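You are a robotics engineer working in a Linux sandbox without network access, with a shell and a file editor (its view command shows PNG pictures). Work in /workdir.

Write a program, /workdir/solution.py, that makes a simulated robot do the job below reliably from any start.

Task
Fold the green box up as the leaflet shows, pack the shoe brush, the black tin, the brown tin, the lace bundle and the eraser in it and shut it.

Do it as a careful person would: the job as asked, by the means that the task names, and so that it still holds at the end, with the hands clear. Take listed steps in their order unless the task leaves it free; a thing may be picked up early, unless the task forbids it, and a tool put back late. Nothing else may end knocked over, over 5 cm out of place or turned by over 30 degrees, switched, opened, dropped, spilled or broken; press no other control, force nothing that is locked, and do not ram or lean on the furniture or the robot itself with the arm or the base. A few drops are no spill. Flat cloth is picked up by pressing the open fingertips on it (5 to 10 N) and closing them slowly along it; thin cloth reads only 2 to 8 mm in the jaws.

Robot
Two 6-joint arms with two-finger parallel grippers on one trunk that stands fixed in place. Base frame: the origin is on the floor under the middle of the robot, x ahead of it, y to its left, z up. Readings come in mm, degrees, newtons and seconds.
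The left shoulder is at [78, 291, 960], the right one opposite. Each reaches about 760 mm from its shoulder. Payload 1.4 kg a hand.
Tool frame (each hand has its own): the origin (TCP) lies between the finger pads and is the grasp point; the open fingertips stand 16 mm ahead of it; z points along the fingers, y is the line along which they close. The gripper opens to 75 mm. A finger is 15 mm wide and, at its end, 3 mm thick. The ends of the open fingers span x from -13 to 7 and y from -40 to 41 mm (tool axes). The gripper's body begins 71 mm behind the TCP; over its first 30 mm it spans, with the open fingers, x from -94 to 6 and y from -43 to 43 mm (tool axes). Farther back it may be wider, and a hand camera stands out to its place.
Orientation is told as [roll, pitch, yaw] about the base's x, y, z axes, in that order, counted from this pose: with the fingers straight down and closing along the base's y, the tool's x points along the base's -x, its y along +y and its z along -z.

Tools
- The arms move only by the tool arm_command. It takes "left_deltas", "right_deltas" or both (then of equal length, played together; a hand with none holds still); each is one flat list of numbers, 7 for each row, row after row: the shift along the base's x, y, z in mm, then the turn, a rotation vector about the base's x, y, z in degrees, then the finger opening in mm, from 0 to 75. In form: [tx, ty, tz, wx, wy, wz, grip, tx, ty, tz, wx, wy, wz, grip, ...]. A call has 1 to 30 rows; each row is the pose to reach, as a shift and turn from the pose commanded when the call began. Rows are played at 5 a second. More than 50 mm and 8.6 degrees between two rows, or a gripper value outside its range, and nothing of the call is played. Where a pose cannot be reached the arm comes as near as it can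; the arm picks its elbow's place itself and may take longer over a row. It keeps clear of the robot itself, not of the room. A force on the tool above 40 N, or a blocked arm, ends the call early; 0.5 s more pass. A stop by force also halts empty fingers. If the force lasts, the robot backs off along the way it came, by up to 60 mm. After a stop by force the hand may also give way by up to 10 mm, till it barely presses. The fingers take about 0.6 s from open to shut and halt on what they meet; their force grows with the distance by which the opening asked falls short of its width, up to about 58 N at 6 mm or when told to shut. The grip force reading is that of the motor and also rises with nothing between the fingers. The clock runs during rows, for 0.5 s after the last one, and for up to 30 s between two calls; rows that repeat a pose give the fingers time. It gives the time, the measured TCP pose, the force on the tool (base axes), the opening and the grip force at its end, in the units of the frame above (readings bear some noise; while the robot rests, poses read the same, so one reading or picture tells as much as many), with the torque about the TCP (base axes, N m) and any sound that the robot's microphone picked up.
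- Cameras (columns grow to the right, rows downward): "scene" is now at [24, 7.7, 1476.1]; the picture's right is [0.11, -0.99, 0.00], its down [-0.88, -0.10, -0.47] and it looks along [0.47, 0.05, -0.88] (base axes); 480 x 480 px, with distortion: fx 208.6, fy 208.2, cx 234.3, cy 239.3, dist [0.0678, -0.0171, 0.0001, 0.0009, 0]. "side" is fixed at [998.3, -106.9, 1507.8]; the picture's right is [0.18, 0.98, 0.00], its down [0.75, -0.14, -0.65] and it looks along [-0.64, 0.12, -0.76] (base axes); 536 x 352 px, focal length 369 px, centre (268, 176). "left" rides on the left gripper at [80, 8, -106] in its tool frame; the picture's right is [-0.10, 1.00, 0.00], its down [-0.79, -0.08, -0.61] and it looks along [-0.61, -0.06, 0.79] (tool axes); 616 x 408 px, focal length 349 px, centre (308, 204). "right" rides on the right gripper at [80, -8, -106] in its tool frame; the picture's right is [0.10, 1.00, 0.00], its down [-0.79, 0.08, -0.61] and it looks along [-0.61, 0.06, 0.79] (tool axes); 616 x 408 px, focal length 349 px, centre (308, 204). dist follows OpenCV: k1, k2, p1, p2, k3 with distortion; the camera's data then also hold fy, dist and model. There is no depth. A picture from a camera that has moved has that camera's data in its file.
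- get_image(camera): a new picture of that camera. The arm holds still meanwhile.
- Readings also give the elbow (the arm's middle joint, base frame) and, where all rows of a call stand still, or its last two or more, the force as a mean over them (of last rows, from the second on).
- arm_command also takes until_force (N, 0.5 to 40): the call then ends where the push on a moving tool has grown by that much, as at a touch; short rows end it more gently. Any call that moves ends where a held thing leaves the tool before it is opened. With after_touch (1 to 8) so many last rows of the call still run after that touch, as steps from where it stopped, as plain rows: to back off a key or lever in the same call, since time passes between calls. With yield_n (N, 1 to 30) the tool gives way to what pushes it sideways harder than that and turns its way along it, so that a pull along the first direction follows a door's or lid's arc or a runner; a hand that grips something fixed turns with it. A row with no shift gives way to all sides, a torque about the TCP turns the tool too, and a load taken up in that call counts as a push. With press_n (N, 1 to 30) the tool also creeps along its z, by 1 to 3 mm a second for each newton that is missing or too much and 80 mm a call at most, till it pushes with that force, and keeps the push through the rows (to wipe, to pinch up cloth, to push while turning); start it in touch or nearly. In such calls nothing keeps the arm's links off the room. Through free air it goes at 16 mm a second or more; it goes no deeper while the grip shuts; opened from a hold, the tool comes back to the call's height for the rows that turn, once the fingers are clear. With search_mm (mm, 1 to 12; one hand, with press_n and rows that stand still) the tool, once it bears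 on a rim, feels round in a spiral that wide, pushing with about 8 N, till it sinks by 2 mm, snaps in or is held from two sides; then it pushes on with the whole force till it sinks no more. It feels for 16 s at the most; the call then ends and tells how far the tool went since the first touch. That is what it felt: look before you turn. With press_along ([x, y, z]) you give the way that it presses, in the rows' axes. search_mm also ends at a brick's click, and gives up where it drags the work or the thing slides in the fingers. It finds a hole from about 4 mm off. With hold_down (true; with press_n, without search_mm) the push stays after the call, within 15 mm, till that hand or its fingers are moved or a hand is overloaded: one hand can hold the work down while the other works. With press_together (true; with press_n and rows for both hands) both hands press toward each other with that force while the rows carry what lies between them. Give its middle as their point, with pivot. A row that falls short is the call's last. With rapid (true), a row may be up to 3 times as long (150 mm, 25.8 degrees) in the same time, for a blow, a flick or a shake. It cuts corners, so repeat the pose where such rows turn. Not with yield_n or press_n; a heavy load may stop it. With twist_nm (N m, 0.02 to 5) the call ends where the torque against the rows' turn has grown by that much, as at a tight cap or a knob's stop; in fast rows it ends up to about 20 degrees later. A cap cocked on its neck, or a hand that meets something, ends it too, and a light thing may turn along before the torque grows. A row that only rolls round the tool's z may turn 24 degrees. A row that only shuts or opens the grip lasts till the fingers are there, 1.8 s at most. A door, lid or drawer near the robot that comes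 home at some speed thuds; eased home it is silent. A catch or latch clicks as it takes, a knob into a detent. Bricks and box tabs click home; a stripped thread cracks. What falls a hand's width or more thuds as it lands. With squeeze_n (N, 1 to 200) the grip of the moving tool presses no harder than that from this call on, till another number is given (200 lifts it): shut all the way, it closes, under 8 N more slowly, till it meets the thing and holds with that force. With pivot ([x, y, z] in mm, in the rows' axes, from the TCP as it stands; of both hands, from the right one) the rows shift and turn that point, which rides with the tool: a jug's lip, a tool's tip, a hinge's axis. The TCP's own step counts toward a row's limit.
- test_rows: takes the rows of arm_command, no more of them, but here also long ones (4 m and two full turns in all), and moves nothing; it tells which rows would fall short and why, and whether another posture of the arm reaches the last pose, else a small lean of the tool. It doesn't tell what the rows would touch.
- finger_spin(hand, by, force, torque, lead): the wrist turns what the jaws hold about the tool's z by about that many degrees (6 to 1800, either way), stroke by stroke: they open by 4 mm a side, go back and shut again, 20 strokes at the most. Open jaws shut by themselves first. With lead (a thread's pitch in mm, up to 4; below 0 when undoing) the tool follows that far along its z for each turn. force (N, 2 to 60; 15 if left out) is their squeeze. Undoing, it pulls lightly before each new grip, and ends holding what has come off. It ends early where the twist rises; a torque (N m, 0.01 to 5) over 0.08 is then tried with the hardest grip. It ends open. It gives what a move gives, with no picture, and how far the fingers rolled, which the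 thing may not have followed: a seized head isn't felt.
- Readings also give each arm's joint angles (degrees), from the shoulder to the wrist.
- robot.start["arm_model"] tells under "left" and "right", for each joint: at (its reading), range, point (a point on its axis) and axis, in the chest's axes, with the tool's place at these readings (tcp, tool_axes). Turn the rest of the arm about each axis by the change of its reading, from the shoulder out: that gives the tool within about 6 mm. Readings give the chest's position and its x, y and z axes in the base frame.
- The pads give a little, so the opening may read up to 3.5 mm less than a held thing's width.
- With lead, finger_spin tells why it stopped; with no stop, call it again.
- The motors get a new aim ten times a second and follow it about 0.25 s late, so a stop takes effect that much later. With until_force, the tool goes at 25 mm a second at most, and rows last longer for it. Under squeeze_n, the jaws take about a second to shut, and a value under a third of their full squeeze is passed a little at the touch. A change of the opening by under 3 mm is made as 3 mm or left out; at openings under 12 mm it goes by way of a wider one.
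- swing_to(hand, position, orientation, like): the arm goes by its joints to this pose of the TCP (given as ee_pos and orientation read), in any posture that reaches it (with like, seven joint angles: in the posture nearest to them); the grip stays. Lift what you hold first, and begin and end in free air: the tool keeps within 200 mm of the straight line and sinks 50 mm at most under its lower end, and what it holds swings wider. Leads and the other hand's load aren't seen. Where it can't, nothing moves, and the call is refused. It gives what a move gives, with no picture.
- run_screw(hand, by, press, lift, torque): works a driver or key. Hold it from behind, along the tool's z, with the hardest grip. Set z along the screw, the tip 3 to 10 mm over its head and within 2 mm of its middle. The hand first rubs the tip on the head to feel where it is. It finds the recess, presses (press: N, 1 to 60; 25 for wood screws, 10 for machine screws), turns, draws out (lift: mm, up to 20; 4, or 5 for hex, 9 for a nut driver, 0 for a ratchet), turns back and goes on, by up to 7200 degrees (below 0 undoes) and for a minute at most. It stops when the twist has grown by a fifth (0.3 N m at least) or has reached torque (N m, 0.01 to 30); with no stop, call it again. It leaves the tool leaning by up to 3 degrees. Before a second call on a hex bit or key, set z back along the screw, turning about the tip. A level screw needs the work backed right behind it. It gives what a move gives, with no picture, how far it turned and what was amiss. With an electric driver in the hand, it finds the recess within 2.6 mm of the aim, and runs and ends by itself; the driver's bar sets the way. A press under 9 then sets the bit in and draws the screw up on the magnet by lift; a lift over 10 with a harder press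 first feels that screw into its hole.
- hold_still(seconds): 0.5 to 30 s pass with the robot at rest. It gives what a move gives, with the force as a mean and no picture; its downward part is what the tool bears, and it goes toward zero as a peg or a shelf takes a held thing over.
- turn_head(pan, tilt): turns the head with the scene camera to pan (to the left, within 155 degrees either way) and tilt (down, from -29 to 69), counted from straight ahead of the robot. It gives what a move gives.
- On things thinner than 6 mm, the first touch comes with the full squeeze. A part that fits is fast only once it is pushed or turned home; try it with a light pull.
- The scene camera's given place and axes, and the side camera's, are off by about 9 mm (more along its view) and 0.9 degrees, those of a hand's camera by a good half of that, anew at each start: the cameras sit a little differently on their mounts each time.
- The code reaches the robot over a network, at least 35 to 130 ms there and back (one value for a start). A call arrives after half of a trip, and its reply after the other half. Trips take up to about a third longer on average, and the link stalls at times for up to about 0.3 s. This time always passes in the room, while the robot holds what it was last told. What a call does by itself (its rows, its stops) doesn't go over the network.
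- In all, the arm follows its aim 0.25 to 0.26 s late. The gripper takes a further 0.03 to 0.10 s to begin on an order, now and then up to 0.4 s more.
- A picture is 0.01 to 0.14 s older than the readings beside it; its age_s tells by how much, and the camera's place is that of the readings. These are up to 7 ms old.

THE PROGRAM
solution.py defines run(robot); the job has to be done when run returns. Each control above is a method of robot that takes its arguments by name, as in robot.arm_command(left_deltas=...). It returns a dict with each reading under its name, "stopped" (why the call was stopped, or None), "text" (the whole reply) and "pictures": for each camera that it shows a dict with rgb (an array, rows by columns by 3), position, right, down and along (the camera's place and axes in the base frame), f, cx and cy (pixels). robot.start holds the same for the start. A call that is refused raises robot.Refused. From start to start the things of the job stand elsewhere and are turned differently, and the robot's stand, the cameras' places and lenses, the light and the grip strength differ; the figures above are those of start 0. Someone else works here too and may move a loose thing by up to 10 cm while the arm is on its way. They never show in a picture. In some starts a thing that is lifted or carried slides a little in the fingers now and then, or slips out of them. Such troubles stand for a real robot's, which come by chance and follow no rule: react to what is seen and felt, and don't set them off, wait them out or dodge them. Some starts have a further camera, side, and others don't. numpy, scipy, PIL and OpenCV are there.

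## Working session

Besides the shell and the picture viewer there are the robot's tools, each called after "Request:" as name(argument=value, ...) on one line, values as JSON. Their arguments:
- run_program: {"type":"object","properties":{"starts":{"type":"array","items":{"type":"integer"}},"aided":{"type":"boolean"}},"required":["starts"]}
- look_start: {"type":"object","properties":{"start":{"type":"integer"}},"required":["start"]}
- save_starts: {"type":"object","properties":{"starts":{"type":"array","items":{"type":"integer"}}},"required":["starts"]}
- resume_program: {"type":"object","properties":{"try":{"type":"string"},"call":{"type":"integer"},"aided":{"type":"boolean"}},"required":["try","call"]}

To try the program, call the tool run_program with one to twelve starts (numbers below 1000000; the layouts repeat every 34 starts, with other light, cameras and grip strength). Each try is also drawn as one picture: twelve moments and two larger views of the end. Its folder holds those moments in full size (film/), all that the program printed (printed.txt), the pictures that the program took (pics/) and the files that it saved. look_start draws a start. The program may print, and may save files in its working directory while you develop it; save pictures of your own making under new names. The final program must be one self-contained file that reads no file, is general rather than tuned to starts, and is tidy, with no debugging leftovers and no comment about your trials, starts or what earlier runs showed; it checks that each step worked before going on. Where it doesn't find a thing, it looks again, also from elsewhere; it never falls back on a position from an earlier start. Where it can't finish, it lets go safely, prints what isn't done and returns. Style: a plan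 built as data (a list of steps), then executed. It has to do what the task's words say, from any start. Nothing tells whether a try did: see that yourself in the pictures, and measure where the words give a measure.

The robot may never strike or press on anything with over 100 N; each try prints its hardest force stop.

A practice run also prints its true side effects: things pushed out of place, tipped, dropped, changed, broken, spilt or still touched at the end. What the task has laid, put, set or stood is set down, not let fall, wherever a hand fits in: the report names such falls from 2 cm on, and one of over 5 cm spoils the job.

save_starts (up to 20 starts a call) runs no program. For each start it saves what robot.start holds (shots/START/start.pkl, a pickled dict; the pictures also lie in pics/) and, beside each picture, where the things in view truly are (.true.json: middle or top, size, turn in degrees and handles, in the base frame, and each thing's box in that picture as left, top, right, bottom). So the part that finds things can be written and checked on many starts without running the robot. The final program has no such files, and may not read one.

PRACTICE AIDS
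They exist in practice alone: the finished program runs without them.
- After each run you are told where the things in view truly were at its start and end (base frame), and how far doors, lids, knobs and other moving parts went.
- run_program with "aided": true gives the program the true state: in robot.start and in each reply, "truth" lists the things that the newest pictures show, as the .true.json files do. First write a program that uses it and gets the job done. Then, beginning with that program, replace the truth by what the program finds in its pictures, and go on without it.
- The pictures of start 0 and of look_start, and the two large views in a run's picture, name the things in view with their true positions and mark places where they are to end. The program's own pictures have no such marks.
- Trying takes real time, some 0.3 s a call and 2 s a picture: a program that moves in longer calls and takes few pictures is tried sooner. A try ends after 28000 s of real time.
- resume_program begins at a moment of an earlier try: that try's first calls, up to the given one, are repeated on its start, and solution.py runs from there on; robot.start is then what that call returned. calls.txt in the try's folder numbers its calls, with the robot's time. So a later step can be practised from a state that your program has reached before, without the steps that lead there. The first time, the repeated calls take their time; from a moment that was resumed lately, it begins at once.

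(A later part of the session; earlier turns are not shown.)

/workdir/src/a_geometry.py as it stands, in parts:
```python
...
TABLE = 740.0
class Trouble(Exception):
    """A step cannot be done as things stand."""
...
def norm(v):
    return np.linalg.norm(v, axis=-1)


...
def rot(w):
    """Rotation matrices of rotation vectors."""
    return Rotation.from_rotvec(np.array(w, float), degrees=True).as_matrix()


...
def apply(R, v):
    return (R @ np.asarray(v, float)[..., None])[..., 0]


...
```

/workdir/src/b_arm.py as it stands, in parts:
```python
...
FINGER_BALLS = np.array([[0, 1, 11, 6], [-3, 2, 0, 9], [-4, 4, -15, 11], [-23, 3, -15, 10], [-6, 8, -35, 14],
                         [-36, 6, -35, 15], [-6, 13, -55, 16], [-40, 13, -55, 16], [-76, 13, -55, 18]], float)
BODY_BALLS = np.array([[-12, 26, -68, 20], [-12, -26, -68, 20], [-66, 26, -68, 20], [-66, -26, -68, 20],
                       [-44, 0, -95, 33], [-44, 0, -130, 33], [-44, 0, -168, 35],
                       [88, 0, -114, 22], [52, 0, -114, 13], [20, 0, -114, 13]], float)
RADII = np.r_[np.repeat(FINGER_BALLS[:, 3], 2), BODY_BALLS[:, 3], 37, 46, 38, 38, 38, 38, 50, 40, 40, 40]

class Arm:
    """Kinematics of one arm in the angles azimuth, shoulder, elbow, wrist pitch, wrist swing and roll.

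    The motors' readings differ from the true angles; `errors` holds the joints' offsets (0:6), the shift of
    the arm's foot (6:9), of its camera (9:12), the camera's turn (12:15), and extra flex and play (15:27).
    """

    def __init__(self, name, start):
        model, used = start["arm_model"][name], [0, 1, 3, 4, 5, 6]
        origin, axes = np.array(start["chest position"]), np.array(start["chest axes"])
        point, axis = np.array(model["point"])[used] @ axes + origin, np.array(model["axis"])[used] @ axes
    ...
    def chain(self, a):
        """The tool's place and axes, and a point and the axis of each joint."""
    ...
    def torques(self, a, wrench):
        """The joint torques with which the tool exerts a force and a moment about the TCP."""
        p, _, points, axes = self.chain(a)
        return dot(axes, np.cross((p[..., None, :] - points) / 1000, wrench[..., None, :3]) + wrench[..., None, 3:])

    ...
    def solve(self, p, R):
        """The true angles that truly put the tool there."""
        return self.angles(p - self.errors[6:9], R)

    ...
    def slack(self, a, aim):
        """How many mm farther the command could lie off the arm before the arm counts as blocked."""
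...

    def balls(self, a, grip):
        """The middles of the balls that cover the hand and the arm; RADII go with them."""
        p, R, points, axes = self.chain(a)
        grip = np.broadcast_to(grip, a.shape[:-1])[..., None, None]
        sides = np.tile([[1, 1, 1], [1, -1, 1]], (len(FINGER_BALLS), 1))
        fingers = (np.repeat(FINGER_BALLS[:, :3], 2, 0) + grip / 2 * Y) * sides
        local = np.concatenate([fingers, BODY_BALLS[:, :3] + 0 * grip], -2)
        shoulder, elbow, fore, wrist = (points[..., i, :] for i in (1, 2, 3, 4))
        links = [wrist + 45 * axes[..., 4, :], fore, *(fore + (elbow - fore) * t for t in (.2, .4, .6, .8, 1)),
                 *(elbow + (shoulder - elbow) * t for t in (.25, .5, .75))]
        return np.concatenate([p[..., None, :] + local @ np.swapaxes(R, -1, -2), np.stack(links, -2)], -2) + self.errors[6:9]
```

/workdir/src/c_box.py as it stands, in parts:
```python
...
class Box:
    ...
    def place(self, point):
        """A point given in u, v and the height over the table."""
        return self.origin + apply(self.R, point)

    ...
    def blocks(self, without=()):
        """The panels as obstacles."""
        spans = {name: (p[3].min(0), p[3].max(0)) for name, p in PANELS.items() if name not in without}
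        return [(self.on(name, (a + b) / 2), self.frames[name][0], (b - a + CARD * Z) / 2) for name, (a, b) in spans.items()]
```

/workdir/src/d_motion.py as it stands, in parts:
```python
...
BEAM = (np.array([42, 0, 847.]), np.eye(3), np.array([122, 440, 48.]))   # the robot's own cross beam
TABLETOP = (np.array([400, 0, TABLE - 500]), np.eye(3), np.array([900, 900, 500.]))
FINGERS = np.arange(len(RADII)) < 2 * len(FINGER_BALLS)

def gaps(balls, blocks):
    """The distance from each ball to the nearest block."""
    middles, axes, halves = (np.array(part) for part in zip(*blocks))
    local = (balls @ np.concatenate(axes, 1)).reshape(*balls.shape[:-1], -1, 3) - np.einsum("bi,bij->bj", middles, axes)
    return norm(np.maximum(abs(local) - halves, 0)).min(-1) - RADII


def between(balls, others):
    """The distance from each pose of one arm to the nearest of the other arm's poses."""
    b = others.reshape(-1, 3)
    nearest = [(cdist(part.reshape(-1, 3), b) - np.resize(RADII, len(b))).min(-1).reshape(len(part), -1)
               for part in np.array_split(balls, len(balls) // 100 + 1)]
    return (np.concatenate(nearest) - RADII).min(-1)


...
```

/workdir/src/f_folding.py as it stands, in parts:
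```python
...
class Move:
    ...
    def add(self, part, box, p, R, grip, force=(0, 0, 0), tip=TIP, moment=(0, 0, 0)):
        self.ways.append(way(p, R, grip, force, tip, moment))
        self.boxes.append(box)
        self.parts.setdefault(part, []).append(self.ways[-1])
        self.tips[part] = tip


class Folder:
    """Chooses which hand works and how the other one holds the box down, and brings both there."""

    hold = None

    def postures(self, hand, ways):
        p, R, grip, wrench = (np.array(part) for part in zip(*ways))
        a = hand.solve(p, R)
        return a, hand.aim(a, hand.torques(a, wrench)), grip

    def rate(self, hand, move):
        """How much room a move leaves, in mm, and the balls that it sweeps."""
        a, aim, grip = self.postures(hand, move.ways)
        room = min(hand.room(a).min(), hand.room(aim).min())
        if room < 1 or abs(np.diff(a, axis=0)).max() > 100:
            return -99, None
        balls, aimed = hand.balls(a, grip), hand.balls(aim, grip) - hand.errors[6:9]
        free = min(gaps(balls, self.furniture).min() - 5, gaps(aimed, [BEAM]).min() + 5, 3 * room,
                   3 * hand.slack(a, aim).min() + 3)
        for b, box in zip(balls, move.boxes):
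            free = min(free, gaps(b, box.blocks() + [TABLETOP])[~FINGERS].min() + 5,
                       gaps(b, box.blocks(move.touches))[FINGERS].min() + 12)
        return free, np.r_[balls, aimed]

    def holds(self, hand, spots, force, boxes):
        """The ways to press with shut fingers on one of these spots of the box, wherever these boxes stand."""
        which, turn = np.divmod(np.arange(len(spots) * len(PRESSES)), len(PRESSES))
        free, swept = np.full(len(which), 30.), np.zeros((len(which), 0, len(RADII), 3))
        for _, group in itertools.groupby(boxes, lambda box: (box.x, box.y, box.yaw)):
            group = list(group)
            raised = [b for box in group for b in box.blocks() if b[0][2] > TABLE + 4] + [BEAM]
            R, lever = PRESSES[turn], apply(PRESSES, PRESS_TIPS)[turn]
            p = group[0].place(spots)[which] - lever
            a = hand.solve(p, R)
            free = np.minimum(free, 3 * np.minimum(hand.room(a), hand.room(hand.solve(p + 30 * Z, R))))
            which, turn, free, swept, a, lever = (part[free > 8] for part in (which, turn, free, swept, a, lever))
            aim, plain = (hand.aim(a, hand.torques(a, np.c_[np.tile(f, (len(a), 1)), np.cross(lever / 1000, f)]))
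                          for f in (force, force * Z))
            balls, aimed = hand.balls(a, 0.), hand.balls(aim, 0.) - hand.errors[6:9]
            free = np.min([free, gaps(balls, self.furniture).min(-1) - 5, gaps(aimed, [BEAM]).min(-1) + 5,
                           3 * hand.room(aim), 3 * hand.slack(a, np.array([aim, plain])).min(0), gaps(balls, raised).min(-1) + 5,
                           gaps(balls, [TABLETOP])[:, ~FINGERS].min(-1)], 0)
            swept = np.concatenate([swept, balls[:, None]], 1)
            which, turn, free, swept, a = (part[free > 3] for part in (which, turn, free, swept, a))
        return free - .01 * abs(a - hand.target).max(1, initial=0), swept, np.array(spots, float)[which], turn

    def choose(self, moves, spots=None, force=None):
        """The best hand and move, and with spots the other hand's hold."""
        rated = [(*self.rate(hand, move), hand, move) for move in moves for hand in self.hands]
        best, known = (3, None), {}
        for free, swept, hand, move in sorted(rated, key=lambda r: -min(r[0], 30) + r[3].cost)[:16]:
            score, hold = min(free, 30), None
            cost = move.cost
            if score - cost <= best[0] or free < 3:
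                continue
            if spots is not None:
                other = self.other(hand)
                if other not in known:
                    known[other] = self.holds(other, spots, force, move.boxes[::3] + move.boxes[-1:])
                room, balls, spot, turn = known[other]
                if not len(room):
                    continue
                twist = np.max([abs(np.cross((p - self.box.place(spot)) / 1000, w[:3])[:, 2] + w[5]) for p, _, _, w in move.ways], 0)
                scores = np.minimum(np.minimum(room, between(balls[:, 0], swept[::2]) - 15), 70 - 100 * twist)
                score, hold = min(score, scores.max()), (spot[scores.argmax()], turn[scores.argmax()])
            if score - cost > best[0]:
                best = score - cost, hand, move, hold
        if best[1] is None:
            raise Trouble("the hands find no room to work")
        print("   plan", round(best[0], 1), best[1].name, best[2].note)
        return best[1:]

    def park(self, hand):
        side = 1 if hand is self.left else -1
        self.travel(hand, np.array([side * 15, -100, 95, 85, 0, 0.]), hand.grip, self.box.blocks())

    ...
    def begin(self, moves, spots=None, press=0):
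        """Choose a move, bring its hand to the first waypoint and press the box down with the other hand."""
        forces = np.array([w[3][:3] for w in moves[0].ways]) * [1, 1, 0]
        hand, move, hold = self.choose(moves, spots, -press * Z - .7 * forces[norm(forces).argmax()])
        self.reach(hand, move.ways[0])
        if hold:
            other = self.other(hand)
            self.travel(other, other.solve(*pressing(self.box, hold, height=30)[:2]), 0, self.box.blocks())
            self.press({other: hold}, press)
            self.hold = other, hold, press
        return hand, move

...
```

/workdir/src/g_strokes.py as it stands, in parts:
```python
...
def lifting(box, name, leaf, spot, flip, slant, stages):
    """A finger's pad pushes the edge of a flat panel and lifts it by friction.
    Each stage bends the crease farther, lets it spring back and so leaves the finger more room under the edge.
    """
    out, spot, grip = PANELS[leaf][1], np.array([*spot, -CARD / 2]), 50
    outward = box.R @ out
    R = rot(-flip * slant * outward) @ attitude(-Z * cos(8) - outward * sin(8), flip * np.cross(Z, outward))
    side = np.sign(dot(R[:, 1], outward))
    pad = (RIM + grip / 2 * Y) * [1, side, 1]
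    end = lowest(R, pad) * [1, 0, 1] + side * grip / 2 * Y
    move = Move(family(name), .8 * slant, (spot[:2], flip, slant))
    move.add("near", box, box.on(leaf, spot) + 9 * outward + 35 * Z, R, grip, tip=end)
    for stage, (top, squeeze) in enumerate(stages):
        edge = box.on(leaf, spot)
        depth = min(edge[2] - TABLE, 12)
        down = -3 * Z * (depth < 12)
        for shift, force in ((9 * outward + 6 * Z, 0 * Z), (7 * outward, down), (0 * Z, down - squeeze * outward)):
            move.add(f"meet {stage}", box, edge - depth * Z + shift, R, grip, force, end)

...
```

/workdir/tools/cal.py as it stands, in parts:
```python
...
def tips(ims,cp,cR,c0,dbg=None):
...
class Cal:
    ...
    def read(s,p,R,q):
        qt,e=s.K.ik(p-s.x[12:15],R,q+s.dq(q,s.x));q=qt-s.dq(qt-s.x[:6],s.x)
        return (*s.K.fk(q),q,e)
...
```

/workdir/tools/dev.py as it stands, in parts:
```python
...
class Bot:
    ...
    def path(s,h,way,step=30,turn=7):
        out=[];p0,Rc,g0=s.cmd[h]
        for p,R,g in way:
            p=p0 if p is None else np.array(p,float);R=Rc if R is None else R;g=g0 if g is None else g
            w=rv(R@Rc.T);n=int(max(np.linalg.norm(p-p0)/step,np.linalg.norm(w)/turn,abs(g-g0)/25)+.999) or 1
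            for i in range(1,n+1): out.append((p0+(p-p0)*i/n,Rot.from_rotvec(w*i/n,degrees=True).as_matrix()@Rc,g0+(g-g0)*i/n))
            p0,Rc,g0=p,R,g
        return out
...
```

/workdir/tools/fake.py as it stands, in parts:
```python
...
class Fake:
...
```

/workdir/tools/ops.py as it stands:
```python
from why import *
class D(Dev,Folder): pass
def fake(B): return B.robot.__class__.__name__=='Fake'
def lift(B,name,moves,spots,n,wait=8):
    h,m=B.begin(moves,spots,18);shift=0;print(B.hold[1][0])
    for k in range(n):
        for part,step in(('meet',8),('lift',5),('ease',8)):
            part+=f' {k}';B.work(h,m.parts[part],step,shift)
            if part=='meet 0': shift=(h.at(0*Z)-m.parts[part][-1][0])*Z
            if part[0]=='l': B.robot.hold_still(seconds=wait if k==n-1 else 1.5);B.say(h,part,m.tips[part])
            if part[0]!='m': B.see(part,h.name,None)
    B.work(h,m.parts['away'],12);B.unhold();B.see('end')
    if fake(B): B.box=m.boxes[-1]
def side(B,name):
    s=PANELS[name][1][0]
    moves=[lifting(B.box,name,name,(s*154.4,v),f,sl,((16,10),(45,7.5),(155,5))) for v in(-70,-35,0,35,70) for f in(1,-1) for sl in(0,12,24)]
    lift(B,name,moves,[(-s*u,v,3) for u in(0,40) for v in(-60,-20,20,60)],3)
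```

```bash
cd /workdir; python3 - <<'E'
s=open('src/b_arm.py').read()
a=s.index('    def balls(')
s=s[:a]+'''    def balls(self, a, grip):
        """The middles of the balls that cover the hand and the arm; RADII go with them."""
        p, R, points, axes = self.chain(a)
        shoulder, elbow, fore, wrist = (points[..., i, :] for i in (1, 2, 3, 4))
        links = [wrist + 45 * axes[..., 4, :], fore, *(fore + (elbow - fore) * t for t in (.2, .4, .6, .8, 1)),
                 *(elbow + (shoulder - elbow) * t for t in (.25, .5, .75))]
        return np.concatenate([hand_balls(p, R, grip), np.stack(links, -2)], -2) + self.errors[6:9]
'''
s=s.replace('''

class Arm:''','''

def hand_balls(p, R, grip):
    grip = np.broadcast_to(grip, p.shape[:-1])[..., None, None]
    sides = np.tile([[1, 1, 1], [1, -1, 1]], (len(FINGER_BALLS), 1))
    fingers = (np.repeat(FINGER_BALLS[:, :3], 2, 0) + grip / 2 * Y) * sides
    return p[..., None, :] + np.concatenate([fingers, BODY_BALLS[:, :3] + 0 * grip], -2) @ np.swapaxes(R, -1, -2)


class Arm:''')
open('src/b_arm.py','w').write(s)
s=open('src/d_motion.py').read()
s=s.replace("0)).min(-1) - RADII\n","0)).min(-1) - RADII[:balls.shape[-2]]\n").replace("FINGERS = np.arange(len(RADII)) < 2 * len(FINGER_BALLS)","FINGERS = 2 * len(FINGER_BALLS)")
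open('src/d_motion.py','w').write(s)
s=open('src/f_folding.py').read()
s=s.replace("[:, ~FINGERS]","[:, FINGERS:]")
s=s.replace('''        self.tips[part] = tip
''','''        self.tips[part] = tip

    @functools.cached_property
    def keys(self):
        """The waypoints that matter for planning: those that lie apart, and those with the greatest forces."""
        p, R, grip, wrench = (np.array(part) for part in zip(*self.ways))
        marks, kept = np.c_[p, 120 * R[:, :, 0], 120 * R[:, :, 2], 5 * wrench[:, :3]], [0]
        while (far := cdist(marks, marks[kept]).min(1)).max() > 22:
            kept.append(far.argmax())
        kept = sorted({*kept, norm(wrench[:, :3]).argmax()})
        return p[kept], R[kept], grip[kept], wrench[kept], [self.boxes[i] for i in kept]

    @functools.cached_property
    def fit(self):
        """How much room the box leaves to the hand."""
        p, R, grip, _, boxes = self.keys
        return min(min(gaps(b, box.blocks() + [TABLETOP])[FINGERS:].min() + 5, gaps(b, box.blocks(self.touches))[:FINGERS].min() + 14)
                   for b, box in zip(hand_balls(p, R, grip), boxes))

    def elsewhere(self, places):
        """The key waypoints if the box stood at each of these places (x, y, yaw)."""
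        (p, R, grip, wrench, _), box = self.keys, self.boxes[0]
        turn = rot((places[:, 2:] - box.yaw) * Z)[:, None]
        p = apply(turn, p - box.origin) + (places * [1, 1, 0] + TABLE * Z)[:, None]
        return p, turn @ R, grip, np.concatenate([apply(turn, wrench[:, :3]), apply(turn, wrench[:, 3:])], -1)
''')
a=s.index('    def postures(');b=s.index('    def holds(')
s=s[:a]+'''    def rate(self, hand, move, places):
        """How much room a move leaves to a hand's arm, in mm, with the box at each place; and the arm's postures."""
        p, R, grip, wrench = move.elsewhere(places)
        a = hand.solve(p, R)
        free = 3 * hand.room(a).min(1) - 999 * (abs(np.diff(a, axis=1)).max((1, 2)) > 100)
        good = free > 3
        if good.any():
            aim = hand.aim(a[good], hand.torques(a[good], wrench[good]))
            free[good] = np.min([3 * hand.room(a[good]), 3 * hand.room(aim), 3 * hand.slack(a[good], aim) + 8,
                                 gaps(hand.balls(a[good], grip), self.furniture).min(-1) - 5,
                                 gaps(hand.balls(aim, grip) - hand.errors[6:9], [BEAM]).min(-1) + 5], (0, 2))
        return np.minimum(free, min(move.fit, 30)) - move.cost, a

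'''+s[b:]
a=s.index('    def choose(');b=s.index('    def park(')
s=s[:a]+'''    def choose(self, moves, place, spots=None, press=0):
        """With the box at a place: the best score, its hand and move, and with spots the other hand's hold."""
        places = np.array([place], float)
        rated = [(*self.rate(hand, move, places), hand, move) for move in moves for hand in self.hands]
        best, known = (0, None, None, None), {}
        for (score,), (a,), hand, move in sorted(rated, key=lambda r: -r[0][0])[:12]:
            if score <= best[0] + 1:
                break
            p, _, grip, wrench = move.elsewhere(places)
            boxes, swept, hold = [Box(*place, b.folds) for b in move.keys[4]], hand.balls(a, grip), None
            score = min(score, min(gaps(b, box.blocks())[-10:].min() for b, box in zip(swept, boxes)) - 5 - move.cost)
            if spots is not None:
                other, forces = self.other(hand), wrench[0, :, :3] * [1, 1, 0]
                if other not in known:
                    known[other] = self.holds(other, spots, -press * Z - .7 * forces[norm(forces).argmax()], boxes[::2])
                room, balls, spot, turn = known[other]
                twist = abs(np.cross((p[0] - boxes[0].place(spot)[:, None]) / 1000, forces)[..., 2] + wrench[0, :, 5]).max(1)
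                scores = np.minimum(np.minimum(room, 75 - 100 * twist) - move.cost, score + .001 * room)
                good = scores > best[0]
                if not good.any():
                    continue
                scores[good] = np.minimum(scores[good], between(balls[good, 0], swept) - 20 - move.cost)
                score, hold = scores.max(), (spot[scores.argmax()], turn[scores.argmax()])
            if score > best[0]:
                best = score, hand, move, hold
        return best

'''+s[b:]
s=s.replace('''        forces = np.array([w[3][:3] for w in moves[0].ways]) * [1, 1, 0]
        hand, move, hold = self.choose(moves, spots, -press * Z - .7 * forces[norm(forces).argmax()])
''','''        score, hand, move, hold = self.choose(moves, (self.box.x, self.box.y, self.box.yaw), spots, press)
        if hand is None:
            raise Trouble("the hands find no room to work")
        print("   plan", round(score, 1), hand.name, move.note, hold)
''')
open('src/f_folding.py','w').write(s)
s=open('src/a_geometry.py').read()
open('src/a_geometry.py','w').write('import functools\n'+s)
s=open('src/g_strokes.py').read()
s=s.replace('.8 * slant','.4 * slant')
open('src/g_strokes.py','w').write(s)
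s=open('tools/ops.py').read()
s=s.replace(';print(B.hold[1][0])','').replace('(16,10)','(19,10)')
open('tools/ops.py','w').write(s)
E
cat > tools/map.py <<'E'
import sys,time,warnings;sys.path.insert(0,'/workdir/tools');warnings.simplefilter('ignore')
from ops import *
from fake import Fake
B=D(Fake(12),12);B.furniture=[BEAM]
for h in B.hands: h.errors*=0
def show(moves,spots,press,yaws=(15,30,45,60,75),xs=range(480,279,-40),ys=range(200,-81,-40)):
    t=time.time();print('x\\y ',' | '.join(' '.join(f'{y:3d}'[-3:] if y>-100 else '-xx' for y in ys) for _ in yaws),yaws)
    for x in xs:
        row=[]
        for yaw in yaws:
            r=[B.choose(moves,(x,y,yaw),spots,press) for y in ys]
            row.append(' '.join(f'{s:2.0f}'+h.name[0] if h else '  .' for s,h,*_ in r))
        print(x,'',' | '.join(row))
    print('t',round(time.time()-t))
E
cat > /tmp/a.py <<'E'
import sys;sys.path.insert(0,'/workdir/tools')
from map import *
name=sys.argv[1];s=PANELS[name][1][0];box=Box(350,100,45)
moves=[lifting(box,name,name,(s*154.4,v),f,sl,((19,10),(45,7.5),(155,5))) for v in(-70,-35,0,35,70) for f in(1,-1) for sl in(0,12,24)]
print(name);show(moves,[(-s*u,v,3) for u in(0,50) for v in(-60,-20,20,60)],18,(15,35,55,75))
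E
export OMP_NUM_THREADS=1 OPENBLAS_NUM_THREADS=1; python3 /tmp/a.py left > /tmp/l.txt & python3 /tmp/a.py right > /tmp/r.txt; wait; cat /tmp/l.txt /tmp/r.txt
```

```text
left
x\y  200 160 120  80  40   0 -40 -80 | 200 160 120  80  40   0 -40 -80 | 200 160 120  80  40   0 -40 -80 | 200 160 120  80  40   0 -40 -80 (15, 35, 55, 75)
480    . 14r 16r 16r 16r 16r 16r  9r |   .   .   .   .   .   .  7r  9r |   .   .   . 17r 29r 29r 29r 29r |   .  8r 30r 30r 30r 29r 29r 29r
440  14r 16r 16r 18r 17r 17r 18r 20r |   .   .   .   .   .  8r  4r 18r |   .   .   . 21r 29r 29r 29r 29r |   . 23r 30r 30r 30r 29r 29r 29r
400  18r 19r 19r 19r 19r 19r 18r 13r | 11r 17r 17r 12r  5r   .   . 17r |   .   .  4r 15r 28r 29r 29r 29r |   . 24r 30r 30r 30r 30r 30r 29r
360    .   .   .   .   .  3r  2r   . | 17r 15r  9r  1r   .   .   . 13r |   .   .   .  8r 21r 29r 29r 29r |  8r 30r 29r 29r 29r 29r 29r 29r
320    .   .   .   .   .   .   .   . |   .   .  2r   .   .   .   .   . |   .   .   .   . 13r 26r 26r 26r | 16r 29r 29r 29r 29r 29r 29r 29r
280    .   .   .   .   .   .   .   . |   .   .   .   .   .   .   .   . |   .   .   .   .   .   .   .   . | 16r 26r 29r 29r 29r 29r 29r 29r
t 37
right
x\y  200 160 120  80  40   0 -40 -80 | 200 160 120  80  40   0 -40 -80 | 200 160 120  80  40   0 -40 -80 | 200 160 120  80  40   0 -40 -80 (15, 35, 55, 75)
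480    .   .   .   .   .   .   .   . |  3l 14l 20l 20l 20l 19l 19l 19l |  8l 23l 23l 23l 29l 27l 24l 24l | 18l 24l 27l 29l 29l 29l 29l 29l
440    .   .   .  2l  8l   .   .   . | 14l 20l 25l 25l 25l 24l 22l 20l | 26l 29l 29l 29l 29l 29l 29l 29l | 24l 29l 29l 29l 29l 29l 29l 29l
400   3l 12l 16l 19l 19l 19l 19l 19l | 24l 26l 26l 26l 27l 24l 24l 22l | 29l 29l 29l 29l 29l 29l 29l 29l | 24l 28l 29l 29l 29l 29l 29l 29l
360  18l 19l 20l 21l 19l 19l 19l 14l | 27l 27l 27l 25l 25l 23l 24l 20l | 29l 29l 29l 29l 29l 29l 29l 29l | 25l 26l 29l 29l 29l 29l 29l 29l
320  18l 18l 15l 15l 13l 13l  9l 10l | 26l 26l 26l 26l 26l 24l 21l 17l | 25l 27l 28l 28l 29l 29l 29l 29l | 26l 26l 29l 29l 29l 29l 29l 29l
280   5l 10l 10l 10l  5l  3l  6l  6l | 14l 17l 17l 17l 17l 16l 14l 21l | 19l 19l 25l 25l 26l 25l 25l 25l | 23l 26l 29l 29l 29l 29l 29l 29l
t 33
```

```bash
cd /workdir; ls; wc -l src/* tools/*; cat src/a_geometry.py src/b_arm.py src/c_box.py
```

```text
cal0.pkl
cal12.pkl
pics
runs
shots
solution.py
src
start0
states
tools
v
     76 src/a_geometry.py
    126 src/b_arm.py
     67 src/c_box.py
    168 src/d_motion.py
    252 src/f_folding.py
     82 src/g_strokes.py
      0 tools/__pycache__
     60 tools/cal.py
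     20 tools/cal1.py
     29 tools/cal2.py
     18 tools/cal3.py
     61 tools/dev.py
     47 tools/dev2.py
     34 tools/dev3.py
     50 tools/dv.py
     24 tools/fake.py
     62 tools/flat.py
     35 tools/geo.py
     31 tools/kin.py
     26 tools/kp.py
     14 tools/map.py
     15 tools/mont.py
     17 tools/ops.py
     11 tools/sh.py
     69 tools/tmpl.py
     15 tools/top.py
     16 tools/why.py
   1425 total
import functools
import itertools

import cv2
import numpy as np
from scipy.ndimage import map_coordinates
from scipy.optimize import least_squares
from scipy.spatial.distance import cdist
from scipy.spatial.transform import Rotation

# Lengths are in mm, angles in degrees, forces in N and moments in N m.
X, Y, Z = np.eye(3)
TABLE = 740.0


class Trouble(Exception):
    """A step cannot be done as things stand."""


def sin(a):
    return np.sin(np.radians(a))


def cos(a):
    return np.cos(np.radians(a))


def atan2(y, x):
    return np.degrees(np.arctan2(y, x))


def wrap(a):
    return (a + 180) % 360 - 180


def norm(v):
    return np.linalg.norm(v, axis=-1)


def unit(v):
    v = np.asarray(v, float)
    return v / np.maximum(norm(v), 1e-9)[..., None]


def dot(a, b):
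    return (a * b).sum(-1)


def rot(w):
    """Rotation matrices of rotation vectors."""
    return Rotation.from_rotvec(np.array(w, float), degrees=True).as_matrix()


def rotvec(R):
    return Rotation.from_matrix(R).as_rotvec(degrees=True)


def apply(R, v):
    return (R @ np.asarray(v, float)[..., None])[..., 0]


def spread(a, b, step):
    """From a to b, both included, in steps of at most this size."""
    return np.linspace(a, b, int(np.ceil(abs(b - a) / step)) + 1)


def attitude(fingers, camera):
    """The tool's axes with the fingers pointing one way and the camera's side turned toward another."""
    z = unit(fingers)
    x = unit(camera - z * dot(z, np.asarray(camera, float))[..., None])
    return np.stack([x, np.cross(z, x), z], -1)


def leaning(lean, toward, roll):
    """Fingers down with the camera's side at azimuth roll, then tipped to point toward an azimuth."""
    return rot(lean * np.array([sin(toward), -cos(toward), 0])) @ attitude(-Z, np.array([cos(roll), sin(roll), 0]))
# ---------------------------------------------------------------- the arms

SOFTNESS = np.array([.716, .716, .716, 5.2, 5.2, 5.2])   # a joint's give, degrees per N m
FLEX = np.array([.05, .05, .03, .3, .3, .1])             # give that the motors do not read
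PLAY = np.array([0, 0, 0, .15, .15, .3])
TIP = np.array([0, 0, 16.])
# Balls that cover the hand (x, y, z, radius); a finger's y counts from its pad.
FINGER_BALLS = np.array([[0, 1, 11, 6], [-3, 2, 0, 9], [-4, 4, -15, 11], [-23, 3, -15, 10], [-6, 8, -35, 14],
                         [-36, 6, -35, 15], [-6, 13, -55, 16], [-40, 13, -55, 16], [-76, 13, -55, 18]], float)
BODY_BALLS = np.array([[-12, 26, -68, 20], [-12, -26, -68, 20], [-66, 26, -68, 20], [-66, -26, -68, 20],
                       [-44, 0, -95, 33], [-44, 0, -130, 33], [-44, 0, -168, 35],
                       [88, 0, -114, 22], [52, 0, -114, 13], [20, 0, -114, 13]], float)
RADII = np.r_[np.repeat(FINGER_BALLS[:, 3], 2), BODY_BALLS[:, 3], 37, 46, 38, 38, 38, 38, 50, 40, 40, 40]


def hand_balls(p, R, grip):
    grip = np.broadcast_to(grip, p.shape[:-1])[..., None, None]
    sides = np.tile([[1, 1, 1], [1, -1, 1]], (len(FINGER_BALLS), 1))
    fingers = (np.repeat(FINGER_BALLS[:, :3], 2, 0) + grip / 2 * Y) * sides
    return p[..., None, :] + np.concatenate([fingers, BODY_BALLS[:, :3] + 0 * grip], -2) @ np.swapaxes(R, -1, -2)


class Arm:
    """Kinematics of one arm in the angles azimuth, shoulder, elbow, wrist pitch, wrist swing and roll.

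    The motors' readings differ from the true angles; `errors` holds the joints' offsets (0:6), the shift of
    the arm's foot (6:9), of its camera (9:12), the camera's turn (12:15), and extra flex and play (15:27).
    """

    def __init__(self, name, start):
        model, used = start["arm_model"][name], [0, 1, 3, 4, 5, 6]
        origin, axes = np.array(start["chest position"]), np.array(start["chest axes"])
        point, axis = np.array(model["point"])[used] @ axes + origin, np.array(model["axis"])[used] @ axes
        tcp, R = model["tcp"] @ axes + origin, rot(rotvec((model["tool_axes"] @ axes).T))
        wrist = point[5] + R[:, 2] * dot(point[4] - point[5], R[:, 2])
        self.name = name
        self.foot = np.r_[point[0, :2], point[1, 2]]
        self.lengths = norm(np.diff([self.foot, *point[1:4], wrist], axis=0))
        self.wrist = (wrist - tcp) @ R
        now = self.angles(tcp, R)
        sign = np.sign(dot(self.chain(now)[3], axis))[:, None]
        spans = np.array(model["range"])[used] - np.array(model["at"])[used, None]
        self.low, self.high = np.sort(now[:, None] + sign * spans).T
        self.errors = np.zeros(27)

    def chain(self, a):
        """The tool's place and axes, and a point and the axis of each joint."""
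        o = np.zeros_like(a[..., 0])
        out, across = np.stack([cos(a[..., 0]), sin(a[..., 0]), o], -1), np.stack([-sin(a[..., 0]), cos(a[..., 0]), o], -1)
        points, pitch = [self.foot + 0 * out, self.foot + self.lengths[0] * out], o
        for i in (1, 2, 3):
            pitch = pitch + a[..., i]
            link = cos(pitch)[..., None] * out - sin(pitch)[..., None] * Z
            points.append(points[-1] + self.lengths[i] * link)
        swing = sin(pitch)[..., None] * out + cos(pitch)[..., None] * Z
        z = cos(a[..., 4:5]) * link + sin(a[..., 4:5]) * across
        side = cos(a[..., 4:5]) * across - sin(a[..., 4:5]) * link
        c, s = cos(a[..., 5:]), sin(a[..., 5:])
        R = np.stack([s * side - c * swing, c * side + s * swing, z], -1)
        return (points[4] - R @ self.wrist, R, np.stack(points + points[-1:], -2),
                np.stack([Z + 0 * out, across, across, across, swing, z], -2))

    def angles(self, p, R):
        """The angles for a pose of the tool, NaN where it is too far."""
        w, z = p + R @ self.wrist - self.foot, R[..., 2]
        azimuth = atan2(w[..., 1], w[..., 0])
        o = np.zeros_like(azimuth)
        out, across = np.stack([cos(azimuth), sin(azimuth), o], -1), np.stack([-sin(azimuth), cos(azimuth), o], -1)
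        swing, pitch = np.degrees(np.arcsin(np.clip(dot(z, across), -1, 1))), atan2(-z[..., 2], dot(z, out))
        offset, upper, fore, link = self.lengths
        r, down = dot(w, out) - offset - link * cos(pitch), -w[..., 2] - link * sin(pitch)
        bend = (r * r + down * down - upper ** 2 - fore ** 2) / (2 * upper * fore)
        elbow = np.degrees(np.arccos(np.where(abs(bend) < 1, bend, np.nan)))
        shoulder = atan2(down, r) - atan2(fore * sin(elbow), upper + fore * cos(elbow))
        along = cos(pitch)[..., None] * out - sin(pitch)[..., None] * Z
        side = cos(swing)[..., None] * across - sin(swing)[..., None] * along
        roll = atan2(dot(R[..., 1], np.cross(along, across)), dot(R[..., 1], side))
        return np.stack([azimuth, shoulder, elbow, wrap(pitch - shoulder - elbow), swing, roll], -1)

    def torques(self, a, wrench):
        """The joint torques with which the tool exerts a force and a moment about the TCP."""
        p, _, points, axes = self.chain(a)
        return dot(axes, np.cross((p[..., None, :] - points) / 1000, wrench[..., None, :3]) + wrench[..., None, 3:])

    def weight(self, a):
        """The torques of the arm's own weight."""
        p, R, points, axes = self.chain(a)
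        masses = [(1.5, 1, points[..., 1:3, :].mean(-2)), (1., 2, points[..., 2:4, :].mean(-2)),
                  (.9, 3, points[..., 4, :]), (.7, 5, p + R @ np.array([-40, 0, -100.]))]
        return sum(dot(axes, np.cross(c[..., None, :] - points, -.0098 * m * Z)) * (np.arange(6) <= last)
                   for m, last, c in masses)

    def misreading(self, a, errors=None, weight=None):
        """The true angles less those that are read."""
        e, t = self.errors if errors is None else errors, self.weight(a) if weight is None else weight
        return e[:6] + (FLEX + e[15:21]) * t + (PLAY + e[21:]) * np.tanh(10 * t)

    def solve(self, p, R):
        """The true angles that truly put the tool there."""
        return self.angles(p - self.errors[6:9], R)

    def pose(self, a):
        p, R = self.chain(a)[:2]
        return p + self.errors[6:9], R

    def aim(self, a, torques=0):
        """The angles to command for true angles while the joints push with these torques."""
        return a - self.misreading(a) + (SOFTNESS + FLEX) * torques

    def room(self, a):
        """Degrees left to the nearest end of a joint, or to the stretched elbow."""
        left = np.minimum(np.minimum(a - self.low, self.high - a).min(-1), a[..., 2] - 15)
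        return np.nan_to_num(left, nan=-99)

    def slack(self, a, aim):
        """How many mm farther the command could lie off the arm before the arm counts as blocked."""
        return np.minimum(140 - norm(self.chain(aim)[0] - self.chain(a - self.misreading(a))[0]),
                          6 * (14.4 - abs(aim - a + self.misreading(a)).max(-1)))

    def balls(self, a, grip):
        """The middles of the balls that cover the hand and the arm; RADII go with them."""
        p, R, points, axes = self.chain(a)
        shoulder, elbow, fore, wrist = (points[..., i, :] for i in (1, 2, 3, 4))
        links = [wrist + 45 * axes[..., 4, :], fore, *(fore + (elbow - fore) * t for t in (.2, .4, .6, .8, 1)),
                 *(elbow + (shoulder - elbow) * t for t in (.25, .5, .75))]
        return np.concatenate([hand_balls(p, R, grip), np.stack(links, -2)], -2) + self.errors[6:9]
# ---------------------------------------------------------------- the box

CARD = 3.0


def rectangle(u, v0, v1):
    return [(-u, v0), (u, v0), (u, v1), (-u, v1)]


def blank():
    """Each panel of the flat blank: its parent, the way out from its crease, the crease's distance, its outline.

    u runs from the base's middle to the right side, v to the lid.
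    """
    tabs = [(-95.5, -203.3), (-73, -203.3), (-72, -206.3), (-41, -206.3), (-40, -203.3)]
    panels = {
        "base": (None, X, 0, rectangle(101.5, -91.5, 91.5)),
        "front": ("base", -Y, 91.5, rectangle(101.5, -144.5, -91.5)),
        "top": ("front", -Y, 144.5, [(-98.3, -151.5), (98.3, -151.5), (101.5, -144.5), (-101.5, -144.5)]),
        "inner": ("top", -Y, 151.5, tabs + [(-u, v) for u, v in tabs[::-1]] + [(98.3, -151.5), (-98.3, -151.5)]),
        "back": ("base", Y, 91.5, rectangle(101.5, 91.5, 144.5)),
        "lid": ("back", Y, 144.5, rectangle(97, 144.5, 317.5)),
        "tuck": ("lid", Y, 317.5, [(-92, 317.5), (92, 317.5), (80, 362), (-80, 362)]),
    }
    ear = np.array([(104.5, 88), (152.3, 88), (152.3, 129), (143, 148), (104.5, 148)])
    wing = np.array([(97, 150), (106, 152.5), (113, 157), (124, 169), (132, 181.5), (141.7, 200), (141.7, 293.5),
                     (97, 310.5)])
    for side, s in (("left", -1), ("right", 1)):
        panels[side] = ("base", s * X, 101.5, np.array([(101.5, -88), (154.4, -88), (154.4, 88), (101.5, 88)]) * [s, 1])
        panels[side + " front ear"] = (side, -Y, 88, ear * [s, -1])
        panels[side + " back ear"] = (side, Y, 88, ear * [s, 1])
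        panels[side + " wing"] = ("lid", s * X, 97, wing * [s, 1])
    return {name: (*p[:3], np.c_[p[3], np.zeros(len(p[3]))]) for name, p in panels.items()}


PANELS = blank()


class Box:
    """Where the box stands and how far each crease is folded."""

    def __init__(self, x, y, yaw, folds=()):
        self.x, self.y, self.yaw = x, y, yaw
        self.folds = {**dict.fromkeys(PANELS, 0.), **dict(folds)}
        self.R, self.origin = rot(yaw * Z), np.array([x, y, TABLE])
        self.frames = {None: (self.R, self.origin + CARD / 2 * Z)}
        for name, (parent, out, distance, _) in PANELS.items():
            R, t = self.frames[parent]
            turned = R @ rot(np.cross(out, Z) * self.folds[name])
            self.frames[name] = turned, t + (R - turned) @ out * distance

    def folded(self, folds):
        return Box(self.x, self.y, self.yaw, {**self.folds, **folds})

    def place(self, point):
        """A point given in u, v and the height over the table."""
        return self.origin + apply(self.R, point)

    def on(self, name, point):
        """Where a point of the flat blank is now; its third value counts inward from the card's middle."""
        R, t = self.frames[name]
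        return t + apply(R, point)

    def blocks(self, without=()):
        """The panels as obstacles."""
        spans = {name: (p[3].min(0), p[3].max(0)) for name, p in PANELS.items() if name not in without}
        return [(self.on(name, (a + b) / 2), self.frames[name][0], (b - a + CARD * Z) / 2) for name, (a, b) in spans.items()]wc: tools/__pycache__: Is a directory
```

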